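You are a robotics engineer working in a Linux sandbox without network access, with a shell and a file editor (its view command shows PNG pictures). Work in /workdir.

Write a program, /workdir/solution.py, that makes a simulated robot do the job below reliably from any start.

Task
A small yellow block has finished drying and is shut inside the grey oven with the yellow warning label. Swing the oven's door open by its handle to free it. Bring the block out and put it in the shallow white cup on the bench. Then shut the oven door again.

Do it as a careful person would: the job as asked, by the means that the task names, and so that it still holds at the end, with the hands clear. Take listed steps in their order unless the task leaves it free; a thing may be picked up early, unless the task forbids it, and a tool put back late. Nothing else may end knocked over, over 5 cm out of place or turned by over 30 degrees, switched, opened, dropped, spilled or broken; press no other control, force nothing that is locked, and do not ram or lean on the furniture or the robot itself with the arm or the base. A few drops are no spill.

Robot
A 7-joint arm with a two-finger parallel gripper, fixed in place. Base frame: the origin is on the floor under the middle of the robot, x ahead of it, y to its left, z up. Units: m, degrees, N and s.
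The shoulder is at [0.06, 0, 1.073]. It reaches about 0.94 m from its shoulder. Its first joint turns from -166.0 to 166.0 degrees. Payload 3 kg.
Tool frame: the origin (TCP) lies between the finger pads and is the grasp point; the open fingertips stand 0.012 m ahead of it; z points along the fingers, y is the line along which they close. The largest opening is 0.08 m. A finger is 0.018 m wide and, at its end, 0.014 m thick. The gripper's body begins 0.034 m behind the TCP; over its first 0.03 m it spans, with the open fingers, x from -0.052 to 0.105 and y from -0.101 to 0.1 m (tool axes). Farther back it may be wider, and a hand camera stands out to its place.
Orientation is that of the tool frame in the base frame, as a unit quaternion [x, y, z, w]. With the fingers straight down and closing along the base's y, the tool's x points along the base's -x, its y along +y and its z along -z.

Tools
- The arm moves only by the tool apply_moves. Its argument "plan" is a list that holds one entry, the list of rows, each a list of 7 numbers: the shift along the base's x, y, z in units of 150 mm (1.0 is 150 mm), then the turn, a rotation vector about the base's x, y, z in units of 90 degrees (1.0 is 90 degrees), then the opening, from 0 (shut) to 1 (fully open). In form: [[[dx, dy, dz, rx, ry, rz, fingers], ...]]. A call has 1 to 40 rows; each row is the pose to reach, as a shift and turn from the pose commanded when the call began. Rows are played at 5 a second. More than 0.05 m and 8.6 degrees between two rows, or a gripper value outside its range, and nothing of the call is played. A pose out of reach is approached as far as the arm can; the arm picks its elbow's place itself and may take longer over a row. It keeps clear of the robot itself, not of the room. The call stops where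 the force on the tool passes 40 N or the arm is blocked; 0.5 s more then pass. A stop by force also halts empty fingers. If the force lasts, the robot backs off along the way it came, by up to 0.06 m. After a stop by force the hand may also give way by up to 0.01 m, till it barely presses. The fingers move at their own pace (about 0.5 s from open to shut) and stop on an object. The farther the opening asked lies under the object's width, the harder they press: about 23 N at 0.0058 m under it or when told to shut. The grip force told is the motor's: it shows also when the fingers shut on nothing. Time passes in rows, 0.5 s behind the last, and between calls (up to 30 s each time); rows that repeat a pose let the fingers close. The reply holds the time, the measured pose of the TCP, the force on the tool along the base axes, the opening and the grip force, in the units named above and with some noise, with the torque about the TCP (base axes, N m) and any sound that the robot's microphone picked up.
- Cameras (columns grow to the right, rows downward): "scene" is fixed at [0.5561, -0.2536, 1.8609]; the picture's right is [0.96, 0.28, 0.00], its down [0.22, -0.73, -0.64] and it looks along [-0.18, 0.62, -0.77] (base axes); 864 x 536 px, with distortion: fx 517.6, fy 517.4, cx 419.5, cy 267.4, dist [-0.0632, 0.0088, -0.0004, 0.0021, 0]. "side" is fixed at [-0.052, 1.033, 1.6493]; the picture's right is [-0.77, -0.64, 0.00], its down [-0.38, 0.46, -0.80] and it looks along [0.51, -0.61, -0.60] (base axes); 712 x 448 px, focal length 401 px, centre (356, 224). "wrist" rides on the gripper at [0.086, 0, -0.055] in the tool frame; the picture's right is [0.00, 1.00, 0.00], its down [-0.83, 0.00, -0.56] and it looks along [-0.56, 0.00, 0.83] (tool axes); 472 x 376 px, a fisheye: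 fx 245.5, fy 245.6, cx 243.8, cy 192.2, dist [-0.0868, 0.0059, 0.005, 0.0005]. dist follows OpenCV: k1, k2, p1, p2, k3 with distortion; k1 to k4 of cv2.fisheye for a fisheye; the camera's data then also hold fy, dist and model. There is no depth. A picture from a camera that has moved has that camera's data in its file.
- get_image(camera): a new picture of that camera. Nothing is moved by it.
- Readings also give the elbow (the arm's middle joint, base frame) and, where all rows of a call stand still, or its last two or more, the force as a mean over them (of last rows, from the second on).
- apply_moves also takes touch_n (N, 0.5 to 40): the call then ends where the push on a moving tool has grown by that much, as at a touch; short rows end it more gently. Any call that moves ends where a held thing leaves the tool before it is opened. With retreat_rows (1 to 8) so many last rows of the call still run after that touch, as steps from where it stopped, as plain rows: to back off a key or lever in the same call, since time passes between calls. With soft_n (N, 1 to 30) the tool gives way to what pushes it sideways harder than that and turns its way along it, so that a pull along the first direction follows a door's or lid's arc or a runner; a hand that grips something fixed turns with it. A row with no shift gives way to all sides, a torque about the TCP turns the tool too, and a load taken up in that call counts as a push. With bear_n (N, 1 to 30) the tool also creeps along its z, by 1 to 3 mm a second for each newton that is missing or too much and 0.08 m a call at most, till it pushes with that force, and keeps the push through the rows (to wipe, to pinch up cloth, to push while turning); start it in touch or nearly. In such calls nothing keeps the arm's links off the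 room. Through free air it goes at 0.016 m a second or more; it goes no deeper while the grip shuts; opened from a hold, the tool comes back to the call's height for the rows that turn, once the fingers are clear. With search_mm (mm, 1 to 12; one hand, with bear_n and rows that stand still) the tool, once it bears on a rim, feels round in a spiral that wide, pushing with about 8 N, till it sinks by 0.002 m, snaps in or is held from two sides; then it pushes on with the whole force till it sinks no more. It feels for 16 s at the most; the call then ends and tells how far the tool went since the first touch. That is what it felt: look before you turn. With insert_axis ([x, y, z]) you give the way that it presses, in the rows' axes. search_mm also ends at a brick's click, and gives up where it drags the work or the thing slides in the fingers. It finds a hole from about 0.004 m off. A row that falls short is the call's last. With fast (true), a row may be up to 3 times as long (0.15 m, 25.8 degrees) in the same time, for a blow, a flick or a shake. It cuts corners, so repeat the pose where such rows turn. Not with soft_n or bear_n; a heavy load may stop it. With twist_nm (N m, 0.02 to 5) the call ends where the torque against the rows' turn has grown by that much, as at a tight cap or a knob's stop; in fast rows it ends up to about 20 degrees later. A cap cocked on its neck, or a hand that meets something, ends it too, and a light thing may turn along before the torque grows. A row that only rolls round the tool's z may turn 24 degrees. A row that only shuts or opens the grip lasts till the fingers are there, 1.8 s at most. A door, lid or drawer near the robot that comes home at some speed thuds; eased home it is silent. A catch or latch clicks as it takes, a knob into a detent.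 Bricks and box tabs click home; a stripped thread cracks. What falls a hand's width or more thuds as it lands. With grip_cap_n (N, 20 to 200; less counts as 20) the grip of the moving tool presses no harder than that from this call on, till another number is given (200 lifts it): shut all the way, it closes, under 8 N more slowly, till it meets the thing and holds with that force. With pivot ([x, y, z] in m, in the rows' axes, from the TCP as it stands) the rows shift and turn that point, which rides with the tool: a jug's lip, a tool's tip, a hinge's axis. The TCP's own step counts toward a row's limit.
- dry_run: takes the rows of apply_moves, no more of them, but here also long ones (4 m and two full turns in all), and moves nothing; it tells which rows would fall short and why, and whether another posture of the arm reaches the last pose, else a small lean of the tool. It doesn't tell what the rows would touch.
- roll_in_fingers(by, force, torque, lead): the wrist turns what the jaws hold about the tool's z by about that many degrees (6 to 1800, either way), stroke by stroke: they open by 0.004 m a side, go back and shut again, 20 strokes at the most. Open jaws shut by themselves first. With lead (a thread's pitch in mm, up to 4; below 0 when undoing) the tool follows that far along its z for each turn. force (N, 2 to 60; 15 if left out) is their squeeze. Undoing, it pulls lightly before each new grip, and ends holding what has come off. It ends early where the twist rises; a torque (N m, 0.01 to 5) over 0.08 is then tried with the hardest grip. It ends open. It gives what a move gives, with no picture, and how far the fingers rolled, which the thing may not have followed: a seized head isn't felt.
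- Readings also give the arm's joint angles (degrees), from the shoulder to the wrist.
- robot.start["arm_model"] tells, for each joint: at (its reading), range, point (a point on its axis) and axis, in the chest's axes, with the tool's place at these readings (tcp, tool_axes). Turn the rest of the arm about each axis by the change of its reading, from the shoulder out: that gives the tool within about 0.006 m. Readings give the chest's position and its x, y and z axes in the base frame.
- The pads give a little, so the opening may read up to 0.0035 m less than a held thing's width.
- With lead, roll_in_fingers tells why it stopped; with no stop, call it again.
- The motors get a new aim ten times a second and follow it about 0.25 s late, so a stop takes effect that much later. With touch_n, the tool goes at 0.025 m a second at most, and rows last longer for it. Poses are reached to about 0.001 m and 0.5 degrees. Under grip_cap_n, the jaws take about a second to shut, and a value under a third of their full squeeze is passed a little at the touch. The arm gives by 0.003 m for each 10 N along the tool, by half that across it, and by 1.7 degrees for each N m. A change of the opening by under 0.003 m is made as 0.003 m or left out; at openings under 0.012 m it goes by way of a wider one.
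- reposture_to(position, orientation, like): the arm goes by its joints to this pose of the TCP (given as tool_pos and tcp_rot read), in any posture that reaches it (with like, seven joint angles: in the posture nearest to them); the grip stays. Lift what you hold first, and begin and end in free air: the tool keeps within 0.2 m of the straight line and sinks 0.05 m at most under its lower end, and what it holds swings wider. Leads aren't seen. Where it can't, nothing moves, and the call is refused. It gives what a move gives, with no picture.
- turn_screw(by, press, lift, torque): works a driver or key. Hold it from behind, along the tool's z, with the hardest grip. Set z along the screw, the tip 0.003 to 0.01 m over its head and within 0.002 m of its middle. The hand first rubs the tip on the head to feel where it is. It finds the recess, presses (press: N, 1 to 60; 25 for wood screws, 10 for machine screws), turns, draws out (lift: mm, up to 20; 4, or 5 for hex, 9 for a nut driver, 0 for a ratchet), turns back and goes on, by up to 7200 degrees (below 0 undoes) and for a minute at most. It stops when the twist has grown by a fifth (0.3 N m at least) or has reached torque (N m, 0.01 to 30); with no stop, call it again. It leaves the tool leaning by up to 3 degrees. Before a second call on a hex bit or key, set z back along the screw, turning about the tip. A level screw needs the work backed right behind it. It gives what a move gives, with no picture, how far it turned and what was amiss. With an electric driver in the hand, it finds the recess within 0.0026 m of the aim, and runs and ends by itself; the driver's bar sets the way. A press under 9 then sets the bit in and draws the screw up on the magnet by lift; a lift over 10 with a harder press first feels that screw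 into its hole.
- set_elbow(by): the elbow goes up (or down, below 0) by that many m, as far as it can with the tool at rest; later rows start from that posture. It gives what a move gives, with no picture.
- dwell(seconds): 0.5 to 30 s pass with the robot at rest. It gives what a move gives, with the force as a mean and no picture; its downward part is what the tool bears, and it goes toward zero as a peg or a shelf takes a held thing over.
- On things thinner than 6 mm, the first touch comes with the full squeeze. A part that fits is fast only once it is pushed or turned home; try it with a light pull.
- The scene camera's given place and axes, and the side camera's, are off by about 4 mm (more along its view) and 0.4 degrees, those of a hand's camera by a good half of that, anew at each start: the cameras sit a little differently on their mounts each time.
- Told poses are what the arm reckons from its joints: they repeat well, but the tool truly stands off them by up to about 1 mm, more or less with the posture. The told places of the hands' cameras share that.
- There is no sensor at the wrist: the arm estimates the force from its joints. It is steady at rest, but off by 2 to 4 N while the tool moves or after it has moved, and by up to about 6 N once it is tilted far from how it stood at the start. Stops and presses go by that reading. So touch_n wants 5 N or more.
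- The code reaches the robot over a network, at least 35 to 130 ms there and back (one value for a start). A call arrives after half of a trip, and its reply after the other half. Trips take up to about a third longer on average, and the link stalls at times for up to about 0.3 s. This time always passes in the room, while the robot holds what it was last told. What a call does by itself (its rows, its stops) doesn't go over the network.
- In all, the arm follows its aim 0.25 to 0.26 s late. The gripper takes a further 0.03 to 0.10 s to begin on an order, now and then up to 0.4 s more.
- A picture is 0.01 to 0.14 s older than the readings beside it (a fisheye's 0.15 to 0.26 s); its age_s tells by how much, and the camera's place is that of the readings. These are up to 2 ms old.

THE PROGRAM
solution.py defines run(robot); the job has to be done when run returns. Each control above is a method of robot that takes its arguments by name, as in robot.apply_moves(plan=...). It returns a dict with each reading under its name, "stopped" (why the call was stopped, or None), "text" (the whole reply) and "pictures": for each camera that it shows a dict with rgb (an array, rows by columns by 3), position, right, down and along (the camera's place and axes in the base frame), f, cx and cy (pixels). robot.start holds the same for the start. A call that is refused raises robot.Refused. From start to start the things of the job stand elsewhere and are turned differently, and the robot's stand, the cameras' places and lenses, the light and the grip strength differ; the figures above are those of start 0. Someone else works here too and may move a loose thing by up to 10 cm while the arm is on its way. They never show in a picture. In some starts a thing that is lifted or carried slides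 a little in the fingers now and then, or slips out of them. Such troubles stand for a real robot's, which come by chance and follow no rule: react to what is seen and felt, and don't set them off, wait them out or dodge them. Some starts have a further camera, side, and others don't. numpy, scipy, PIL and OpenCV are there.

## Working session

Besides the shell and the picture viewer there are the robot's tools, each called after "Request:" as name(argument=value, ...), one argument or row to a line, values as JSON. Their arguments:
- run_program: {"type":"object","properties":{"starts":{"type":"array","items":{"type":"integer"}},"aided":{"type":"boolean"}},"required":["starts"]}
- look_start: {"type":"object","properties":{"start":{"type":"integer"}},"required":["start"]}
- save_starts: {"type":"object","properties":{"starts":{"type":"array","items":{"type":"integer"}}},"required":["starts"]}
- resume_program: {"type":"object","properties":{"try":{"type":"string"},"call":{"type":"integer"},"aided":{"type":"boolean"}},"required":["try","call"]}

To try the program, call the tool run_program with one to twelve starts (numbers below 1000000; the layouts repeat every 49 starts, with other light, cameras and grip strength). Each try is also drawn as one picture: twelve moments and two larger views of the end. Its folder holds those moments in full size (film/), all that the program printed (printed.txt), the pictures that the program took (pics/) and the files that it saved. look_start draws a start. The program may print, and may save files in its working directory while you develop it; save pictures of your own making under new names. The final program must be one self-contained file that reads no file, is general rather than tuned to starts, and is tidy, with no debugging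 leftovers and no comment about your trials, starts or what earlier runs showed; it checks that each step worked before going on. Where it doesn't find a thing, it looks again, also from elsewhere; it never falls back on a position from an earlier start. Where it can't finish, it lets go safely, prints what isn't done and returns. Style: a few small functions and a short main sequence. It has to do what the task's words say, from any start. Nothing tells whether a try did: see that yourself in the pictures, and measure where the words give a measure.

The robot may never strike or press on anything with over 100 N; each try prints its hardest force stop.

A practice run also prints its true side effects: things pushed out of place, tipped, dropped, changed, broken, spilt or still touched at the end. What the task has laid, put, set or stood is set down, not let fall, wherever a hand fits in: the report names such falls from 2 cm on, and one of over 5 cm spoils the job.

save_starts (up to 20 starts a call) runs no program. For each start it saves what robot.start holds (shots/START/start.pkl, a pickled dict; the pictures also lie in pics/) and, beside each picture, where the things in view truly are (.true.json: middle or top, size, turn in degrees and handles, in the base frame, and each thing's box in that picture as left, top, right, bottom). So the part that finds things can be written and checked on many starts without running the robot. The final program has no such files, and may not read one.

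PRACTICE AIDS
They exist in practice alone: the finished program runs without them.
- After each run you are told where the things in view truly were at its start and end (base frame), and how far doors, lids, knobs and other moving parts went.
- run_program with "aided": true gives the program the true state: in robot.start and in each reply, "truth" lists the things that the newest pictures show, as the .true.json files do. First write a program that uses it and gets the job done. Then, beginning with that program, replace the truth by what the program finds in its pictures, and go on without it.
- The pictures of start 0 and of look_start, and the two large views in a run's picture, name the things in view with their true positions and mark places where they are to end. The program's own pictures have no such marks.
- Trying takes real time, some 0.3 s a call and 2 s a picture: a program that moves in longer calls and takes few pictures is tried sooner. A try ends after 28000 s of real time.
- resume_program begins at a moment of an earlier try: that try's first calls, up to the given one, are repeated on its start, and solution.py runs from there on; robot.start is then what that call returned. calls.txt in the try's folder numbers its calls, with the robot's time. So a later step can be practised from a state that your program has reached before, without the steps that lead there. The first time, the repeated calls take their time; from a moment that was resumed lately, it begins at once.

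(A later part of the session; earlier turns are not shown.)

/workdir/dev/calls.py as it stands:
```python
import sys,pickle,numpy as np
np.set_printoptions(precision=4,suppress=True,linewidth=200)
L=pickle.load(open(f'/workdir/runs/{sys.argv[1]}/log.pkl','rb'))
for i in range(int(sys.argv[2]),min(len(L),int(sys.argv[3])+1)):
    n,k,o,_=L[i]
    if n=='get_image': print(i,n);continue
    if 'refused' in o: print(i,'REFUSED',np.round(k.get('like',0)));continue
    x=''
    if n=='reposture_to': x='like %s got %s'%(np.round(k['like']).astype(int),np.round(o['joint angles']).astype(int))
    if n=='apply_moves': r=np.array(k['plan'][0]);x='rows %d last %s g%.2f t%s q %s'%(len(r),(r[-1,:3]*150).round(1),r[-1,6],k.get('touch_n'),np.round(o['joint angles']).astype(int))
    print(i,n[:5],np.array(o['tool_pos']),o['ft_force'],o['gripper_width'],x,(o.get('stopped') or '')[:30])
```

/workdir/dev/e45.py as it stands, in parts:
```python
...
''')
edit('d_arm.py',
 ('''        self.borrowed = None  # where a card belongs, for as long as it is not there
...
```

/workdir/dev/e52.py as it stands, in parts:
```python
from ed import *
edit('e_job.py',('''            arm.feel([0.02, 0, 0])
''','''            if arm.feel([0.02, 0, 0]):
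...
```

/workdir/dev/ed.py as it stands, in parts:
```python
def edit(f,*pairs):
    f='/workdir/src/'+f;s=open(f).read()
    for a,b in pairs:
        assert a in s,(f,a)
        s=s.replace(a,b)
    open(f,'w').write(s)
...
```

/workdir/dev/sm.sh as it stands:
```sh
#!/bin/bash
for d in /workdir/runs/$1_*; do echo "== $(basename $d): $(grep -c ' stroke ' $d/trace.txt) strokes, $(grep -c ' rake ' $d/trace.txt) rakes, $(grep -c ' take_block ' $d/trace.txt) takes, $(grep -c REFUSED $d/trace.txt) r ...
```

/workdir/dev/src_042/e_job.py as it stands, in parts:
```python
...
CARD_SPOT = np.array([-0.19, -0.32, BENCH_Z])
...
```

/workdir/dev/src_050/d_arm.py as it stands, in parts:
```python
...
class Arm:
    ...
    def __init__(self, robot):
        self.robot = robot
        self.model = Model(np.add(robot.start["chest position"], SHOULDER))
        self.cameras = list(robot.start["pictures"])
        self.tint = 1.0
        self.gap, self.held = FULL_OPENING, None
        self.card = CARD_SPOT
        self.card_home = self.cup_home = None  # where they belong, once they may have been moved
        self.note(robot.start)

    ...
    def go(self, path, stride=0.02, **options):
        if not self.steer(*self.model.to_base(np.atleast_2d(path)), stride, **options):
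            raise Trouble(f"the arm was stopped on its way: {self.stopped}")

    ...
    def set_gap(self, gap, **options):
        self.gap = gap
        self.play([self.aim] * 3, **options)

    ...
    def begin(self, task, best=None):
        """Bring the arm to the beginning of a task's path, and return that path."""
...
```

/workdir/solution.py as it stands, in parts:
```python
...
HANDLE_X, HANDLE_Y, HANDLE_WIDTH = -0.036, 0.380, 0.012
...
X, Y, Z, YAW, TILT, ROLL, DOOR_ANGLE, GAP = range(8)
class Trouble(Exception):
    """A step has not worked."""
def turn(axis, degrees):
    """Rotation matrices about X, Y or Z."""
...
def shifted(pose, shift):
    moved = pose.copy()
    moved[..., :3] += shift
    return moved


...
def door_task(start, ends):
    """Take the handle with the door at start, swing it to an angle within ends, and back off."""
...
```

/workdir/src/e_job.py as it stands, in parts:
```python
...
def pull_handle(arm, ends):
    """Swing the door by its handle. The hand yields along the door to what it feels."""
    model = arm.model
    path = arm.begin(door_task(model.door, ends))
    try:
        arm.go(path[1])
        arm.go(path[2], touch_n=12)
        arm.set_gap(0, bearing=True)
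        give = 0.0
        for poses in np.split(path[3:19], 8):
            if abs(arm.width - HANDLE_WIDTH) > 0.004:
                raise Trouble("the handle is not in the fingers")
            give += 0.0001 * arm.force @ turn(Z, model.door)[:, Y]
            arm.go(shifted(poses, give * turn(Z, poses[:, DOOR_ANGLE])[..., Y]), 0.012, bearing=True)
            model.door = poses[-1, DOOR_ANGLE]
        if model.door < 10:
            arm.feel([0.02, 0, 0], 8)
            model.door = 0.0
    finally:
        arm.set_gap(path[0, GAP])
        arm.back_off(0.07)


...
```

Request:
run_program(
  starts=[350,351,352,353,354,355,356,357,358,359,360,361],
)

```text
start 350: the program ran to its end; ended at 260 s after 134 calls; force stops 0; side effects: none; picture: runs/052_start350/film.png
truly, at the start (base frame, m): drying oven door middle [0.683, 0.404, 1.073], turned to 0.0 degrees (shut 0.0, open 110.0); glue cup top [0.37, 0.421, 0.804], turned -44.0 degrees
truly, at the end (base frame, m): drying oven door middle [0.683, 0.404, 1.073], turned to 0.0 degrees (shut 0.0, open 110.0); glue block middle [0.369, 0.419, 0.816], turned 50.0 degrees; glue cup top [0.371, 0.421, 0.804], turned -44.0 degrees; small made-up carton front flap middle [0.816, 0.59, 1.554], turned to 100.0 degrees (shut 0.0, open 150.0); small made-up carton middle [0.868, 0.642, 1.47], turned -45.0 degrees
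truly, parts that move: drying oven door turns from 0 (shut) to 110 (open) degrees: 0 at the start, 0 to 87.8 on the way, 0 at the end; small made-up carton front flap turns from 0 (shut) to 150 (open) degrees: 100 at the start, 100 to 100 on the way, 100 at the end; drying oven power switch turns from -12 (shut) to 12 (open) degrees: -12 at the start, -12 to -12 on the way, -12 at the end; sample balance side door slides from 0 (shut) to 108 (open) mm: 0 at the start, 0 to 0 on the way, 0 at the end; sample balance tare button slides from 0 (shut) to 2 (open) mm: -0 at the start, -0 to -0 on the way, -0 at the end; small made-up carton left flap turns from 0 (shut) to 150 (open) degrees: 100 at the start, 100 to 100 on the way, 100 at the end
The block lies in the cup and the oven is shut.

start 351: the program ran to its end; ended at 241 s after 133 calls; force stops 0; side effects: none; picture: runs/052_start351/film.png
truly, at the start (base frame, m): drying oven door middle [0.619, -0.048, 1.073], turned to 0.0 degrees (shut 0.0, open 110.0); glue cup top [0.56, 0.231, 0.804], turned 0.0 degrees
truly, at the end (base frame, m): drying oven door middle [0.619, -0.048, 1.073], turned to 0.0 degrees (shut 0.0, open 110.0); glue block middle [0.555, 0.233, 0.816], turned 138.0 degrees; glue cup top [0.56, 0.231, 0.804], turned 0.0 degrees; small made-up carton middle [0.918, -0.01, 1.47], turned -90.0 degrees; drying oven power switch middle [0.623, 0.1, 0.864], turned to -12.0 degrees (shut -12.0, open 12.0)
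truly, parts that move: drying oven door turns from 0 (shut) to 110 (open) degrees: 0 at the start, 0 to 105.1 on the way, 0 at the end; drying oven power switch turns from -12 (shut) to 12 (open) degrees: -12 at the start, -12 to -12 on the way, -12 at the end; sample balance side door slides from 0 (shut) to 108 (open) mm: 0 at the start, 0 to 0 on the way, 0 at the end; sample balance tare button slides from 0 (shut) to 2 (open) mm: -0 at the start, -0 to -0 on the way, -0 at the end; sample clamp lever turns from 0 (shut) to 80 (open) degrees: 0 at the start, 0 to 0 on the way, 0 at the end
The block lies in the cup and the oven is shut.

start 352: the program ran to its end; ended at 235 s after 122 calls; force stops 0; side effects: none; picture: runs/052_start352/film.png
truly, at the start (base frame, m): drying oven door middle [0.613, 0.262, 1.073], turned to 0.0 degrees (shut 0.0, open 110.0); glue cup top [0.288, 0.482, 0.804], turned 50.0 degrees
truly, at the end (base frame, m): drying oven door middle [0.612, 0.262, 1.073], turned to 0.0 degrees (shut 0.0, open 110.0); glue block middle [0.289, 0.481, 0.816], turned 133.0 degrees; glue cup top [0.288, 0.482, 0.804], turned 50.0 degrees; small made-up carton front flap middle [0.745, 0.448, 1.554], turned to 100.0 degrees (shut 0.0, open 150.0); small made-up carton middle [0.798, 0.501, 1.47], turned -45.0 degrees; drying oven power switch middle [0.511, 0.37, 0.864], turned to -12.0 degrees (shut -12.0, open 12.0)
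truly, parts that move: drying oven door turns from 0 (shut) to 110 (open) degrees: 0 at the start, 0 to 91.2 on the way, 0 at the end; small made-up carton front flap turns from 0 (shut) to 150 (open) degrees: 100 at the start, 100 to 100 on the way, 100 at the end; drying oven power switch turns from -12 (shut) to 12 (open) degrees: -12 at the start, -12 to -12 on the way, -12 at the end; sample balance side door slides from 0 (shut) to 108 (open) mm: 0 at the start, 0 to 0 on the way, 0 at the end; sample balance tare button slides from 0 (shut) to 2 (open) mm: -0 at the start, -0 to -0 on the way, -0 at the end; small made-up carton right flap turns from 0 (shut) to 150 (open) degrees: 100 at the start, 100 to 100 on the way, 100 at the end; reject carton right flap turns from 0 (shut) to 150 (open) degrees: 140 at the start, 140 to 140 on the way, 140 at the end; meter switch turns from -12 (shut) to 12 (open) degrees: -12 at the start, -12 to -12 on the way, -12 at the end
The block lies in the cup and the oven is shut.

start 353: the program ran to its end; ended at 242 s after 130 calls; force stops 0; side effects: none; picture: runs/052_start353/film.png
truly, at the start (base frame, m): drying oven door middle [0.668, -0.098, 1.073], turned to 0.0 degrees (shut 0.0, open 110.0); glue cup top [0.454, 0.104, 0.804], turned -33.0 degrees
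truly, at the end (base frame, m): drying oven door middle [0.668, -0.098, 1.073], turned to -0.0 degrees (shut 0.0, open 110.0); glue block middle [0.455, 0.104, 0.816], turned -89.0 degrees; glue cup top [0.454, 0.104, 0.804], turned -33.0 degrees; small made-up carton front flap middle [0.894, -0.06, 1.554], turned to 100.0 degrees (shut 0.0, open 150.0); small made-up carton middle [0.968, -0.06, 1.47], turned -90.0 degrees; drying oven power switch middle [0.673, 0.05, 0.864], turned to -12.0 degrees (shut -12.0, open 12.0)
truly, parts that move: drying oven door turns from 0 (shut) to 110 (open) degrees: 0 at the start, 0 to 104.1 on the way, -0 at the end; small made-up carton front flap turns from 0 (shut) to 150 (open) degrees: 100 at the start, 100 to 100 on the way, 100 at the end; drying oven power switch turns from -12 (shut) to 12 (open) degrees: -12 at the start, -12 to -12 on the way, -12 at the end; small made-up carton left flap turns from 0 (shut) to 150 (open) degrees: 100 at the start, 100 to 100 on the way, 100 at the end; sample balance side door slides from 0 (shut) to 108 (open) mm: 0 at the start, 0 to 0 on the way, 0 at the end; sample balance tare button slides from 0 (shut) to 2 (open) mm: -0 at the start, -0 to -0 on the way, -0 at the end; small made-up carton right flap turns from 0 (shut) to 150 (open) degrees: 100 at the start, 100 to 100 on the way, 100 at the end
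The block lies in the cup and the oven is shut.

start 354: the program ran to its end; ended at 440 s after 214 calls; force stops 0; side effects: none; picture: runs/052_start354/film.png
truly, at the start (base frame, m): drying oven door middle [0.869, 0.202, 1.073], turned to 0.0 degrees (shut 0.0, open 110.0); glue cup top [0.74, 0.425, 0.804], turned -79.0 degrees
truly, at the end (base frame, m): drying oven door middle [0.869, 0.202, 1.073], turned to 0.0 degrees (shut 0.0, open 110.0); glue block middle [0.74, 0.424, 0.821], turned 91.0 degrees; glue cup top [0.74, 0.425, 0.804], turned -79.0 degrees; board sample middle [0.685, -0.33, 0.802], turned -90.0 degrees; pressure gauge needle middle [0.826, -0.315, 0.875], turned to -0.0 degrees (shut 0.0, open 270.0); pump button middle [0.844, -0.43, 0.895], slid to -0.0 (shut 0.0, open 0.003); gauge zero button middle [0.844, -0.49, 0.895], slid to -0.0 (shut 0.0, open 0.003); board sample middle [0.688, -0.13, 0.802], turned -90.0 degrees; board sample middle [0.688, -0.53, 0.802], turned -90.0 degrees; sample clamp ring middle [0.988, -0.43, 1.042], slid to 0.0 (shut 0.0, open 0.042); sample clamp lever middle [1.025, -0.43, 1.232], turned to 0.0 degrees (shut 0.0, open 80.0)
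truly, parts that move: drying oven door turns from 0 (shut) to 110 (open) degrees: 0 at the start, 0 to 104.1 on the way, 0 at the end; small made-up carton front flap turns from 0 (shut) to 150 (open) degrees: 100 at the start, 100 to 100 on the way, 100 at the end; drying oven power switch turns from -12 (shut) to 12 (open) degrees: -12 at the start, -12 to -12 on the way, -12 at the end; sample balance side door slides from 0 (shut) to 108 (open) mm: 0 at the start, 0 to 0 on the way, 0 at the end; sample balance tare button slides from 0 (shut) to 2 (open) mm: -0 at the start, -0 to -0 on the way, -0 at the end; pressure gauge needle turns from 0 (shut) to 270 (open) degrees: -0 at the start, -0 to -0 on the way, -0 at the end; sample clamp lever turns from 0 (shut) to 80 (open) degrees: 0 at the start, 0 to 0 on the way, 0 at the end; sample clamp ring slides from 0 (shut) to 42 (open) mm: 0 at the start, 0 to 0 on the way, 0 at the end
Trouble with the block: the arm was stopped on its way: the held thing left the tool; the commanded pose is now the measured one
The block has slipped from the fingers.
Trouble with the block: the block is not where it was
The block lies in the cup and the oven is shut.

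start 355: the program ran to its end; ended at 459 s after 215 calls; force stops 0; side effects: none; picture: runs/052_start355/film.png
truly, at the start (base frame, m): drying oven door middle [0.819, 0.152, 1.073], turned to 0.0 degrees (shut 0.0, open 110.0); glue cup top [0.63, 0.514, 0.804], turned -11.0 degrees
truly, at the end (base frame, m): drying oven door middle [0.819, 0.152, 1.073], turned to -0.0 degrees (shut 0.0, open 110.0); glue block middle [0.631, 0.515, 0.816], turned -143.0 degrees; glue cup top [0.63, 0.514, 0.804], turned -11.0 degrees; board sample middle [0.633, -0.381, 0.802], turned -90.0 degrees; pressure gauge needle middle [0.776, -0.365, 0.875], turned to -0.0 degrees (shut 0.0, open 270.0); pump button middle [0.794, -0.48, 0.895], slid to -0.0 (shut 0.0, open 0.003); gauge zero button middle [0.794, -0.54, 0.895], slid to -0.0 (shut 0.0, open 0.003); board sample middle [0.638, -0.58, 0.802], turned -90.0 degrees; board sample middle [0.638, -0.18, 0.802], turned -90.0 degrees; sample clamp ring middle [0.938, -0.48, 1.042], slid to 0.0 (shut 0.0, open 0.042); sample clamp lever middle [0.975, -0.48, 1.232], turned to 0.0 degrees (shut 0.0, open 80.0)
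truly, parts that move: drying oven door turns from 0 (shut) to 110 (open) degrees: 0 at the start, 0 to 104.8 on the way, -0 at the end; drying oven power switch turns from -12 (shut) to 12 (open) degrees: -12 at the start, -12 to -12 on the way, -12 at the end; sample balance side door slides from 0 (shut) to 108 (open) mm: 0 at the start, 0 to 0 on the way, 0 at the end; sample balance tare button slides from 0 (shut) to 2 (open) mm: -0 at the start, -0 to -0 on the way, -0 at the end; pressure gauge needle turns from 0 (shut) to 270 (open) degrees: -0 at the start, -0 to -0 on the way, -0 at the end; sample clamp lever turns from 0 (shut) to 80 (open) degrees: 0 at the start, 0 to 0 on the way, 0 at the end; pump button slides from 0 (shut) to 3 (open) mm: -0 at the start, -0 to -0 on the way, -0 at the end; gauge zero button slides from 0 (shut) to 3 (open) mm: -0 at the start, -0 to -0 on the way, -0 at the end
Trouble with the block: the block is not where it was
The block lies in the cup and the oven is shut.

start 356: the program ran to its end; ended at 263 s after 130 calls; force stops 0; side effects: none; picture: runs/052_start356/film.png
truly, at the start (base frame, m): drying oven door middle [0.819, 0.102, 1.073], turned to 0.0 degrees (shut 0.0, open 110.0); glue cup top [0.605, 0.444, 0.804], turned 143.0 degrees
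truly, at the end (base frame, m): drying oven door middle [0.819, 0.102, 1.073], turned to -0.0 degrees (shut 0.0, open 110.0); glue block middle [0.601, 0.448, 0.816], turned 130.0 degrees; glue cup top [0.605, 0.444, 0.804], turned 143.0 degrees; small made-up carton front flap middle [1.044, 0.14, 1.554], turned to 100.0 degrees (shut 0.0, open 150.0); small made-up carton middle [1.118, 0.14, 1.47], turned -90.0 degrees; drying oven power switch middle [0.823, 0.25, 0.864], turned to -12.0 degrees (shut -12.0, open 12.0)
truly, parts that move: drying oven door turns from 0 (shut) to 110 (open) degrees: 0 at the start, 0 to 104.1 on the way, -0 at the end; small made-up carton front flap turns from 0 (shut) to 150 (open) degrees: 100 at the start, 100 to 100 on the way, 100 at the end; drying oven power switch turns from -12 (shut) to 12 (open) degrees: -12 at the start, -12 to -12 on the way, -12 at the end; sample balance side door slides from 0 (shut) to 108 (open) mm: 0 at the start, 0 to 0 on the way, 0 at the end; sample balance tare button slides from 0 (shut) to 2 (open) mm: -0 at the start, -0 to -0 on the way, -0 at the end; sample clamp lever turns from 0 (shut) to 80 (open) degrees: 0 at the start, 0 to 0 on the way, 0 at the end; drying oven wall switch turns from -12 (shut) to 12 (open) degrees: 12 at the start, 12 to 12 on the way, 12 at the end; small made-up carton left flap turns from 0 (shut) to 150 (open) degrees: 100 at the start, 100 to 100 on the way, 100 at the end
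The block lies in the cup and the oven is shut.

start 357: the program ran to its end; ended at 232 s after 120 calls; force stops 0; side effects: none; picture: runs/052_start357/film.png
truly, at the start (base frame, m): drying oven door middle [0.613, 0.262, 1.073], turned to 0.0 degrees (shut 0.0, open 110.0); glue cup top [0.013, 0.559, 0.804], turned -60.0 degrees
truly, at the end (base frame, m): drying oven door middle [0.613, 0.262, 1.073], turned to -0.0 degrees (shut 0.0, open 110.0); glue block middle [0.018, 0.56, 0.816], turned 83.0 degrees; small made-up carton front flap middle [0.745, 0.448, 1.554], turned to 100.0 degrees (shut 0.0, open 150.0); small made-up carton middle [0.798, 0.501, 1.47], turned -45.0 degrees; drying oven power switch middle [0.511, 0.37, 0.864], turned to -12.0 degrees (shut -12.0, open 12.0)
truly, parts that move: drying oven door turns from 0 (shut) to 110 (open) degrees: 0 at the start, 0 to 93.6 on the way, -0 at the end; sample balance side door slides from 0 (shut) to 108 (open) mm: 0 at the start, 0 to 0 on the way, 0 at the end; small made-up carton front flap turns from 0 (shut) to 150 (open) degrees: 100 at the start, 100 to 100 on the way, 100 at the end; small made-up carton left flap turns from 0 (shut) to 150 (open) degrees: 100 at the start, 100 to 100 on the way, 100 at the end; drying oven power switch turns from -12 (shut) to 12 (open) degrees: -12 at the start, -12 to -12 on the way, -12 at the end; small made-up carton right flap turns from 0 (shut) to 150 (open) degrees: 100 at the start, 100 to 100 on the way, 100 at the end; sample balance tare button slides from 0 (shut) to 2 (open) mm: -0 at the start, -0 to -0 on the way, -0 at the end; meter switch turns from -12 (shut) to 12 (open) degrees: -12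 at the start, -12 to -12 on the way, -12 at the end
Trouble with the block: the arm was stopped on its way: the held thing left the tool; the commanded pose is now the measured one
The block has slipped from the fingers.
The block lies in the cup and the oven is shut.

start 358: the program ran to its end; ended at 275 s after 133 calls; force stops 0; side effects: none; picture: runs/052_start358/film.png
truly, at the start (base frame, m): drying oven door middle [0.769, 0.152, 1.073], turned to 0.0 degrees (shut 0.0, open 110.0); glue cup top [0.567, 0.446, 0.804], turned -115.0 degrees
truly, at the end (base frame, m): drying oven door middle [0.769, 0.152, 1.073], turned to -0.0 degrees (shut 0.0, open 110.0); glue block middle [0.566, 0.446, 0.816], turned -24.0 degrees; glue cup top [0.567, 0.446, 0.804], turned -115.0 degrees; small made-up carton front flap middle [0.994, 0.19, 1.554], turned to 100.0 degrees (shut 0.0, open 150.0); small made-up carton middle [1.068, 0.19, 1.47], turned -90.0 degrees; drying oven power switch middle [0.773, 0.3, 0.864], turned to -12.0 degrees (shut -12.0, open 12.0)
truly, parts that move: drying oven door turns from 0 (shut) to 110 (open) degrees: 0 at the start, 0 to 104.7 on the way, -0 at the end; small made-up carton front flap turns from 0 (shut) to 150 (open) degrees: 100 at the start, 100 to 100 on the way, 100 at the end; drying oven power switch turns from -12 (shut) to 12 (open) degrees: -12 at the start, -12 to -12 on the way, -12 at the end; sample balance side door slides from 0 (shut) to 108 (open) mm: 0 at the start, 0 to 0 on the way, 0 at the end; sample balance tare button slides from 0 (shut) to 2 (open) mm: -0 at the start, -0 to -0 on the way, -0 at the end; sample clamp lever turns from 0 (shut) to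 80 (open) degrees: 0 at the start, 0 to 0 on the way, 0 at the end; drying oven wall switch turns from -12 (shut) to 12 (open) degrees: 12 at the start, 12 to 12 on the way, 12 at the end
The block lies in the cup and the oven is shut.

start 359: the program ran to its end; ended at 238 s after 128 calls; force stops 1, the hardest at 47 N; side effects: none; picture: runs/052_start359/film.png
truly, at the start (base frame, m): drying oven door middle [0.436, 0.722, 1.073], turned to 0.0 degrees (shut 0.0, open 110.0); glue cup top [0.216, 0.785, 0.804], turned -32.0 degrees
truly, at the end (base frame, m): drying oven door middle [0.436, 0.722, 1.073], turned to -0.0 degrees (shut 0.0, open 110.0); glue block middle [0.216, 0.783, 0.816], turned -101.0 degrees; glue cup top [0.216, 0.785, 0.804], turned -32.0 degrees; small made-up carton front flap middle [0.568, 0.908, 1.554], turned to 100.0 degrees (shut 0.0, open 150.0); small made-up carton middle [0.621, 0.96, 1.47], turned -45.0 degrees
truly, parts that move: drying oven door turns from 0 (shut) to 110 (open) degrees: 0 at the start, 0 to 103.7 on the way, -0 at the end; drying oven power switch turns from -12 (shut) to 12 (open) degrees: -12 at the start, -12 to -12 on the way, -12 at the end; small made-up carton front flap turns from 0 (shut) to 150 (open) degrees: 100 at the start, 100 to 100 on the way, 100 at the end; sample balance side door slides from 0 (shut) to 108 (open) mm: 0 at the start, 0 to 0 on the way, 0 at the end; sample balance tare button slides from 0 (shut) to 2 (open) mm: -0 at the start, -0 to -0 on the way, -0 at the end; small made-up carton left flap turns from 0 (shut) to 150 (open) degrees: 100 at the start, 100 to 100 on the way, 100 at the end; pressure gauge needle turns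 from 0 (shut) to 270 (open) degrees: -0 at the start, -0 to -0 on the way, -0 at the end
Trouble with the block: the block is not where it was
The block lies in the cup and the oven is shut.

start 360: the program ran to its end; ended at 269 s after 133 calls; force stops 0; side effects: none; picture: runs/052_start360/film.png
truly, at the start (base frame, m): drying oven door middle [0.769, 0.102, 1.073], turned to 0.0 degrees (shut 0.0, open 110.0); glue cup top [0.656, 0.279, 0.804], turned 67.0 degrees
truly, at the end (base frame, m): drying oven door middle [0.769, 0.102, 1.073], turned to -0.0 degrees (shut 0.0, open 110.0); glue block middle [0.661, 0.279, 0.816], turned 159.0 degrees; glue cup top [0.656, 0.279, 0.804], turned 66.0 degrees; small made-up carton front flap middle [0.994, 0.14, 1.554], turned to 100.0 degrees (shut 0.0, open 150.0); small made-up carton middle [1.068, 0.14, 1.47], turned -90.0 degrees; drying oven power switch middle [0.773, 0.25, 0.864], turned to -12.0 degrees (shut -12.0, open 12.0)
truly, parts that move: drying oven door turns from 0 (shut) to 110 (open) degrees: 0 at the start, 0 to 105.6 on the way, -0 at the end; small made-up carton front flap turns from 0 (shut) to 150 (open) degrees: 100 at the start, 100 to 100 on the way, 100 at the end; drying oven power switch turns from -12 (shut) to 12 (open) degrees: -12 at the start, -12 to -12 on the way, -12 at the end; sample balance side door slides from 0 (shut) to 108 (open) mm: 0 at the start, 0 to 0 on the way, 0 at the end; sample balance tare button slides from 0 (shut) to 2 (open) mm: -0 at the start, -0 to -0 on the way, -0 at the end; small made-up carton right flap turns from 0 (shut) to 150 (open) degrees: 100 at the start, 100 to 100 on the way, 100 at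 the end; small made-up carton left flap turns from 0 (shut) to 150 (open) degrees: 100 at the start, 100 to 100 on the way, 100 at the end
The block lies in the cup and the oven is shut.

start 361: the program ran to its end; ended at 286 s after 146 calls; force stops 0; side effects: none; picture: runs/052_start361/film.png
truly, at the start (base frame, m): drying oven door middle [0.769, 0.102, 1.073], turned to 0.0 degrees (shut 0.0, open 110.0); glue cup top [0.591, 0.666, 0.804], turned -108.0 degrees
truly, at the end (base frame, m): drying oven door middle [0.769, 0.102, 1.073], turned to -0.0 degrees (shut 0.0, open 110.0); glue block middle [0.584, 0.665, 0.816], turned -165.0 degrees; glue cup top [0.591, 0.666, 0.804], turned -108.0 degrees; small made-up carton front flap middle [0.994, 0.14, 1.554], turned to 100.0 degrees (shut 0.0, open 150.0); small made-up carton middle [1.068, 0.14, 1.47], turned -90.0 degrees; drying oven power switch middle [0.773, 0.25, 0.864], turned to -12.0 degrees (shut -12.0, open 12.0)
truly, parts that move: drying oven door turns from 0 (shut) to 110 (open) degrees: 0 at the start, 0 to 104.6 on the way, -0 at the end; small made-up carton front flap turns from 0 (shut) to 150 (open) degrees: 100 at the start, 100 to 100 on the way, 100 at the end; drying oven power switch turns from -12 (shut) to 12 (open) degrees: -12 at the start, -12 to -12 on the way, -12 at the end; small made-up carton right flap turns from 0 (shut) to 150 (open) degrees: 100 at the start, 100 to 100 on the way, 100 at the end; sample balance side door slides from 0 (shut) to 108 (open) mm: 0 at the start, 0 to 0 on the way, 0 at the end; sample balance tare button slides from 0 (shut) to 2 (open) mm: -0 at the start, -0 to -0 on the way, -0 at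 the end; sample clamp lever turns from 0 (shut) to 80 (open) degrees: 0 at the start, 0 to 0 on the way, 0 at the end; reject carton right flap turns from 0 (shut) to 150 (open) degrees: 140 at the start, 140 to 140 on the way, 140 at the end
The block lies in the cup and the oven is shut.
```

```bash
cd /workdir/dev; grep -n -B6 -A5 "limit" ../runs/052_start359/trace.txt | sed 's/np.float64//g; s/array//g' | cut -c1-230; ./sm.sh 052 | grep ==
```

```text
31-93 spot_cup [-0.104  0.407  0.845] 0.1s
32-97 put_block ('Fmax 2', 0.0381) 3.3s
33-98 plan ('a place to look from', ((0.2), [-0.236, 0.22, 23.572, 62.114, 24.236, 0.015], [79, 49, 0, 61, -1, 67, 11])) 0.3s
34-102 spot_cup [-0.103  0.408  0.845] 0.1s
35-102 spot_block (([-0.103,  0.408,  0.817]), 0, ([0.05 , 0.035, 0.025])) 0.0s
36-102 plan ('swing the door', ((1.2), [1.5, 1.178, 41.293, 37.065, 48.444, 6.313, 11.154, 18.809], [113, -39, -75, 100, 1, 107, -109])) 3.5s
37:  STOP 112 apply_moves None stopped in row 1: the force on the tool passed its limit at 47 N (the readings are from after the stop); the c [2.7, 4.3, -1.7] 0.0152
38-  STOP 121 apply_moves 8 stopped in row 9: the force on the tool changed by as much as was asked; the commanded pose now lies on the ro [-3.4, -2.1, 1.6] 0.0118
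39-123 pull_handle ('Fmax 33', 0.04) 5.4s
40-123 plan ('a place to look from', ((0.2), [-0.755, 0.24, -22.222, 34.032, 30.822, 1.291], [101, 24, -44, 70, 1, 72, 38])) 0.3s
41-128 spot_door ((-0.6), (([0.003, 0.002, 0.665]), (0.07533192335130064)), 'believed 0.0') 0.1s
42-cpu 50 calls 129
== 052_start350: 1 strokes, 0 rakes, 2 takes, 0 refused, Fmax 10, cpu 55 calls 135, door ((0.0), (([-0.   ,  0.002,  0.036]), (0.0596309356
== 052_start351: 0 strokes, 0 rakes, 2 takes, 1 refused, Fmax 10, cpu 49 calls 134, door ((1.0), (([-0.002,  0.001,  0.044]), (0.0578053956
== 052_start352: 0 strokes, 0 rakes, 2 takes, 0 refused, Fmax 7, cpu 46 calls 123, door ((1.2), (([-0.003,  0.003, -0.097]), (0.0830090829
== 052_start353: 0 strokes, 0 rakes, 2 takes, 0 refused, Fmax 5, cpu 49 calls 131, door ((0.4), (([-0.   ,  0.001,  0.022]), (0.0605215348
== 052_start354: 1 strokes, 1 rakes, 3 takes, 0 refused, Fmax 9, cpu 96 calls 215, door ((0.2), (([0.002, 0.002, 1.092]), (0.1322252385020
== 052_start355: 1 strokes, 1 rakes, 3 takes, 0 refused, Fmax 10, cpu 97 calls 216, door ((0.2), (([0.002, 0.001, 1.001]), (0.0810567935611
== 052_start356: 1 strokes, 0 rakes, 2 takes, 0 refused, Fmax 10, cpu 52 calls 131, door ((0.4), (([-0.002,  0.002, -0.168]), (0.1133430487
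== 052_start357: 0 strokes, 0 rakes, 2 takes, 0 refused, Fmax 6, cpu 45 calls 121, door ((1.0), (([-0.001,  0.001,  0.071]), (0.0607230833
== 052_start358: 1 strokes, 0 rakes, 2 takes, 0 refused, Fmax 10, cpu 53 calls 134, door ((1.2), (([-0.002,  0.002,  0.033]), (0.0639498927
== 052_start359: 0 strokes, 0 rakes, 3 takes, 0 refused, Fmax 33, cpu 50 calls 129, door ((-0.6), (([0.003, 0.002, 0.665]), (0.075331923351
== 052_start360: 1 strokes, 0 rakes, 2 takes, 0 refused, Fmax 10, cpu 59 calls 134, door ((0.8), (([-0.001, -0.002,  0.415]), (0.0812962226
== 052_start361: 1 strokes, 0 rakes, 2 takes, 0 refused, Fmax 8, cpu 56 calls 147, door ((1.0), (([-0.001,  0.002,  0.642]), (0.0763994124
```

```bash
cd /workdir/dev; sed 's/np.float64//g; s/array//g' ../runs/052_start359/trace.txt | grep -v "place to look" | cut -c1-200 | head -14; python calls.py 052_start359 11 34 | cut -c1-170;  python calls.py 052_start359 108 124 | cut -c1-170
```

```text
4 spot_door ((5.2), (([-0.009, -0.006,  0.234]), (0.09225109243291223)), 'believed 0.0') 0.1s
8 spot_door ((1.4), (([-0.013, -0.013, -0.786]), (0.10254358879009792)), 'believed 0.0') 0.0s
8 find_oven [ 0.575  0.563 44.66 ] 4.3s
12 spot_cup [-0.096  0.408  0.845] 0.1s
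12 plan ('swing the door', ((1.1), [105.0, 1.178, 50.157, 34.546, 47.514, 14.699, 6.895, 3.542], [111, 25, -41, 89, 1, 23, 20])) 3.2s
30 pull_handle ('Fmax 14', 0.04) 4.9s
35 spot_door ((107.0), (([  0.005,  -0.005, 104.362]), (0.10294347083071949)), 'believed 105.0') 0.1s
39 spot_block (([0.076, 0.335, 1.032]), 78, ([0.05 , 0.035, 0.025])) 0.1s
43 spot_block (([0.075, 0.3  , 1.032]), 24, ([0.05 , 0.035, 0.025])) 0.1s
43 plan ('take the block', ((2.9), [-0.165, 1.482, 46.028, 0.189, 36.604, -1.569, 0.004], [65, 30, 3, 89, 6, 15, -9])) 1.3s
50 take_block TROUBLE the block is not where it was
57 spot_block (([0.1  , 0.252, 1.032]), 25, ([0.05 , 0.035, 0.025])) 0.1s
57 plan ('take the block', ((4.4), [-0.24, -7.08, 48.061, 0.218, 30.762, -2.212, 0.004], [66, 31, -3, 91, 3, 10, -1])) 1.4s
67 take_block ('Fmax 3', 0.0344) 2.1s
11 repos [0.0529 0.7843 1.0625] [0.5, -0.7, 2.2] 0.0799 like [ 92  36   9  78 -62  60 -83] got [ 92  36  10  78 -63  60 -83] 
12 get_image
13 apply [0.0531 0.7844 1.0628] [0.1, -0.1, 1.3] 0.04 rows 3 last [0. 0. 0.] g0.50 tNone q [ 91  36  10  78 -62  60 -83] 
14 repos [0.1772 0.8168 1.24  ] [-1.1, -0.9, 0.6] 0.04 like [ 92  31  -8  68 -40  43 -51] got [ 90  31  -7  68 -41  43 -50] 
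15 repos [0.249  0.7725 1.3974] [-1.4, -1.0, 0.8] 0.04 like [102  25 -32  66 -26  35 -19] got [100  24 -29  67 -28  35 -18] 
16 repos [0.2479 0.7763 1.3063] [-1.0, -0.1, 1.6] 0.04 like [106  25 -36  78 -13  29   0] got [104  24 -33  78 -15  29   2] 
17 repos [0.2557 0.7618 1.2231] [-0.3, -1.0, 1.2] 0.04 like [111  25 -41  89   1  23  20] got [111  25 -42  89   2  23  19] 
18 apply [0.2706 0.7879 1.1969] [-1.4, -0.3, 1.6] 0.04 rows 2 last [ 15.2  26.4 -25.9] g0.50 tNone q [105  31 -38  83   6  23  16] 
19 apply [0.2823 0.8088 1.1784] [-2.2, -1.0, 1.2] 0.04 rows 2 last [ 12.   20.1 -18.9] g0.50 t12 q [101  36 -35  77   8  23  15] 
20 apply [0.285  0.8069 1.1785] [1.3, -5.9, 1.1] 0.0118 rows 3 last [0. 0. 0.] g0.00 tNone q [101  36 -35  78   8  23  16] 
21 apply [0.238  0.7329 1.1789] [5.0, -2.1, 2.1] 0.0118 rows 8 last [-47.2 -74.   -0.4] g0.00 tNone q [104  17 -29 102   7  16   3] 
22 apply [0.2091 0.6506 1.179 ] [7.3, -0.5, 3.7] 0.0118 rows 8 last [-29.6 -81.9   0. ] g0.00 tNone q [101   1 -23 120  12  15 -14] 
23 apply [0.1995 0.5657 1.1793] [8.0, 1.3, 4.2] 0.0118 rows 8 last [-10.1 -86.4   0. ] g0.00 tNone q [105 -15 -28 134  16  19 -31] 
24 apply [0.2097 0.4796 1.1794] [9.8, 4.0, 4.8] 0.0118 rows 8 last [  9.9 -86.3   0. ] g0.00 tNone q [104 -32 -32 143  12  28 -43] 
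25 apply [0.2387 0.3986 1.1794] [11.7, 7.7, 3.1] 0.0118 rows 8 last [ 29.4 -81.5   0. ] g0.00 tNone q [100 -45 -38 147   8  43 -57] 
26 apply [0.2844 0.3272 1.1793] [8.1, 9.9, 4.4] 0.0118 rows 8 last [ 47.3 -72.3   0. ] g0.00 tNone q [ 99 -53 -48 143   4  61 -71] 
27 apply [0.345  0.2673 1.1794] [3.9, 7.3, 6.9] 0.0118 rows 8 last [ 62.2 -59.5   0. ] g0.00 tNone q [102 -54 -59 132   0  79 -85] 
28 apply [0.4175 0.2225 1.1789] [-0.5, 0.5, 7.6] 0.0118 rows 8 last [ 73.7 -44.    0. ] g0.00 tNone q [113 -54 -72 115  -3  97 -97] 
29 apply [0.4174 0.2225 1.1789] [0.1, 0.7, 0.8] 0.04 rows 3 last [0. 0. 0.] g0.50 tNone q [113 -54 -72 115  -3  97 -97] 
30 apply [0.4644 0.1989 1.2248] [0.8, 1.3, -1.0] 0.04 rows 8 last [ 46.  -23.6  47.2] g0.50 tNone q [119 -52 -75 100  -3 107 -97] 
31 apply [0.4642 0.1988 1.2247] [1.1, 1.3, -1.2] 0.0799 rows 3 last [0. 0. 0.] g1.00 tNone q [119 -53 -75 100  -3 107 -98] 
32 repos [0.5496 0.1803 1.2292] [-0.6, 0.8, 0.5] 0.0799 like [120 -44 -83  91  -6 100 -88] got [120 -44 -83  91  -6 100 -88] 
33 repos [0.5557 0.2301 1.2357] [0.6, -0.9, -0.3] 0.0799 like [124 -38 -84  91  -7  93 -78] got [124 -38 -84  91  -6  94 -78] 
34 repos [0.5386 0.3388 1.2699] [0.4, -0.5, -0.4] 0.0799 like [137 -31 -88  86  -7  86 -72] got [137 -32 -87  86  -8  86 -71] 
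108 repos [0.4521 0.2852 1.3268] [0.6, 0.5, -1.5] 0.04 like [106 -23 -61  92   1  98 -88] got [103 -21 -60  92   3  98 -90] 
109 repos [0.4567 0.1984 1.2305] [1.3, 1.2, 0.3] 0.04 like [ 113  -39  -75  100    1  107 -109] got [ 113  -39  -76  100    1  107 -109] 
110 apply [0.4325 0.2088 1.2006] [0.3, -0.6, 1.4] 0.04 rows 2 last [-24.2  10.4 -30. ] g0.50 tNone q [ 108  -40  -72  109    1  102 -109] 
111 apply [0.4141 0.216  1.1783] [0.7, -0.7, 0.1] 0.04 rows 2 last [-18.1   8.  -22.6] g0.50 t12 q [ 106  -41  -69  115    1   97 -108] 
112 apply [0.4176 0.2207 1.1781] [2.7, 4.3, -1.7] 0.0152 rows 3 last [0. 0. 0.] g0.00 tNone q [ 106  -41  -70  115    1   96 -108] stopped in row 1: the force on
113 apply [0.3464 0.2664 1.1783] [22.8, 24.3, 0.2] 0.0118 rows 8 last [-76.2  41.3  -0.1] g0.00 tNone q [ 94 -44 -54 131   7  82 -94] 
114 apply [0.2869 0.3246 1.1782] [15.4, 9.4, -0.2] 0.0118 rows 8 last [-58.7  61.9   0. ] g0.00 tNone q [ 91 -45 -42 141  12  66 -80] 
115 apply [0.2407 0.3957 1.1781] [9.1, 2.5, -0.1] 0.0118 rows 8 last [-44.4  72.2   0. ] g0.00 tNone q [ 92 -40 -33 144  18  49 -68] 
116 apply [0.2113 0.4749 1.1779] [5.3, -0.1, 0.8] 0.0118 rows 8 last [-27.9  79.8   0. ] g0.00 tNone q [ 96 -29 -26 141  23  35 -55] 
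117 apply [0.2005 0.5592 1.1778] [2.8, -0.5, 1.1] 0.0118 rows 8 last [-9.7 83.9  0. ] g0.00 tNone q [ 97 -15 -21 132  26  24 -44] 
118 apply [0.2081 0.6436 1.1777] [-3.7, -1.3, 1.0] 0.0118 rows 8 last [ 9.1 83.9  0. ] g0.00 tNone q [ 94   0 -17 119  21  19 -27] 
119 apply [0.2342 0.7237 1.1773] [-6.1, 0.5, 1.1] 0.0118 rows 8 last [27.1 80.   0. ] g0.00 tNone q [ 98  15 -23 103  14  18 -10] 
120 apply [0.2779 0.797  1.177 ] [-5.1, 3.9, 0.8] 0.0118 rows 8 last [44.2 72.1  0. ] g0.00 tNone q [ 98  32 -28  81  11  22   6] 
121 apply [0.2855 0.8062 1.1771] [-3.4, -2.1, 1.6] 0.0118 rows 10 last [14.2 14.1  0. ] g0.00 t8 q [ 96  34 -28  78  12  24   6] stopped in row 9: the force on
122 apply [0.2855 0.8062 1.177 ] [-1.9, -1.4, 1.5] 0.04 rows 3 last [0. 0. 0.] g0.50 tNone q [ 96  34 -28  78  12  24   6] 
123 apply [0.264  0.7585 1.2244] [-1.2, -0.6, -0.4] 0.04 rows 7 last [-22.1 -47.4  46.5] g0.50 tNone q [103  22 -32  89   5  24   9] 
124 apply [0.264  0.7584 1.2237] [-1.3, -0.1, 0.8] 0.0799 rows 3 last [0. 0. 0.] g1.00 tNone q [103  22 -32  89   5  24   9] 
```

```bash
cd /workdir/dev; cat > e53.py <<'E'
from ed import *
edit('e_job.py',('''    """Swing the door by its handle. The hand yields along the door to what it feels."""
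    model = arm.model
    path = arm.begin(door_task(model.door, ends))
    try:
        arm.go(path[1])
        arm.go(path[2], touch_n=12)
        arm.set_gap(0, bearing=True)
        give = 0.0
        for poses in np.split(path[3:19], 8):
            if abs(arm.width - HANDLE_WIDTH) > 0.004:
                raise Trouble("the handle is not in the fingers")
            give += 0.0001 * arm.force @ turn(Z, model.door)[:, Y]
            arm.go(shifted(poses, give * turn(Z, poses[:, DOOR_ANGLE])[..., Y]), 0.012, bearing=True)
''','''    """Swing the door by its handle. The hand yields along the door to what it feels."""
    def yielded(poses):
        return shifted(poses, arm.give * turn(Z, poses[..., DOOR_ANGLE])[..., Y])

    model = arm.model
    path = arm.begin(door_task(model.door, ends))
    arm.give = np.clip(arm.give, -0.008, 0.008)
    try:
        arm.go(yielded(path[1]))
        arm.go(yielded(path[2]), touch_n=12)
        arm.set_gap(0, bearing=True)
        for poses in np.split(path[3:19], 8):
            if abs(arm.width - HANDLE_WIDTH) > 0.004:
                raise Trouble("the handle is not in the fingers")
            arm.give += 0.0001 * arm.force @ turn(Z, model.door)[:, Y]
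            arm.go(yielded(poses), 0.012, bearing=True)
'''))
edit('d_arm.py',('''        self.card = CARD_SPOT
''','''        self.give = 0.0  # how much farther from the hinge the handle was last felt than it was seen
        self.card = CARD_SPOT
'''))
E
python e53.py; cd ..; cat src/*.py dev/spy2.py > solution.py; python -c "import ast;ast.parse(open('solution.py').read())"
```

```text
(no output)
```

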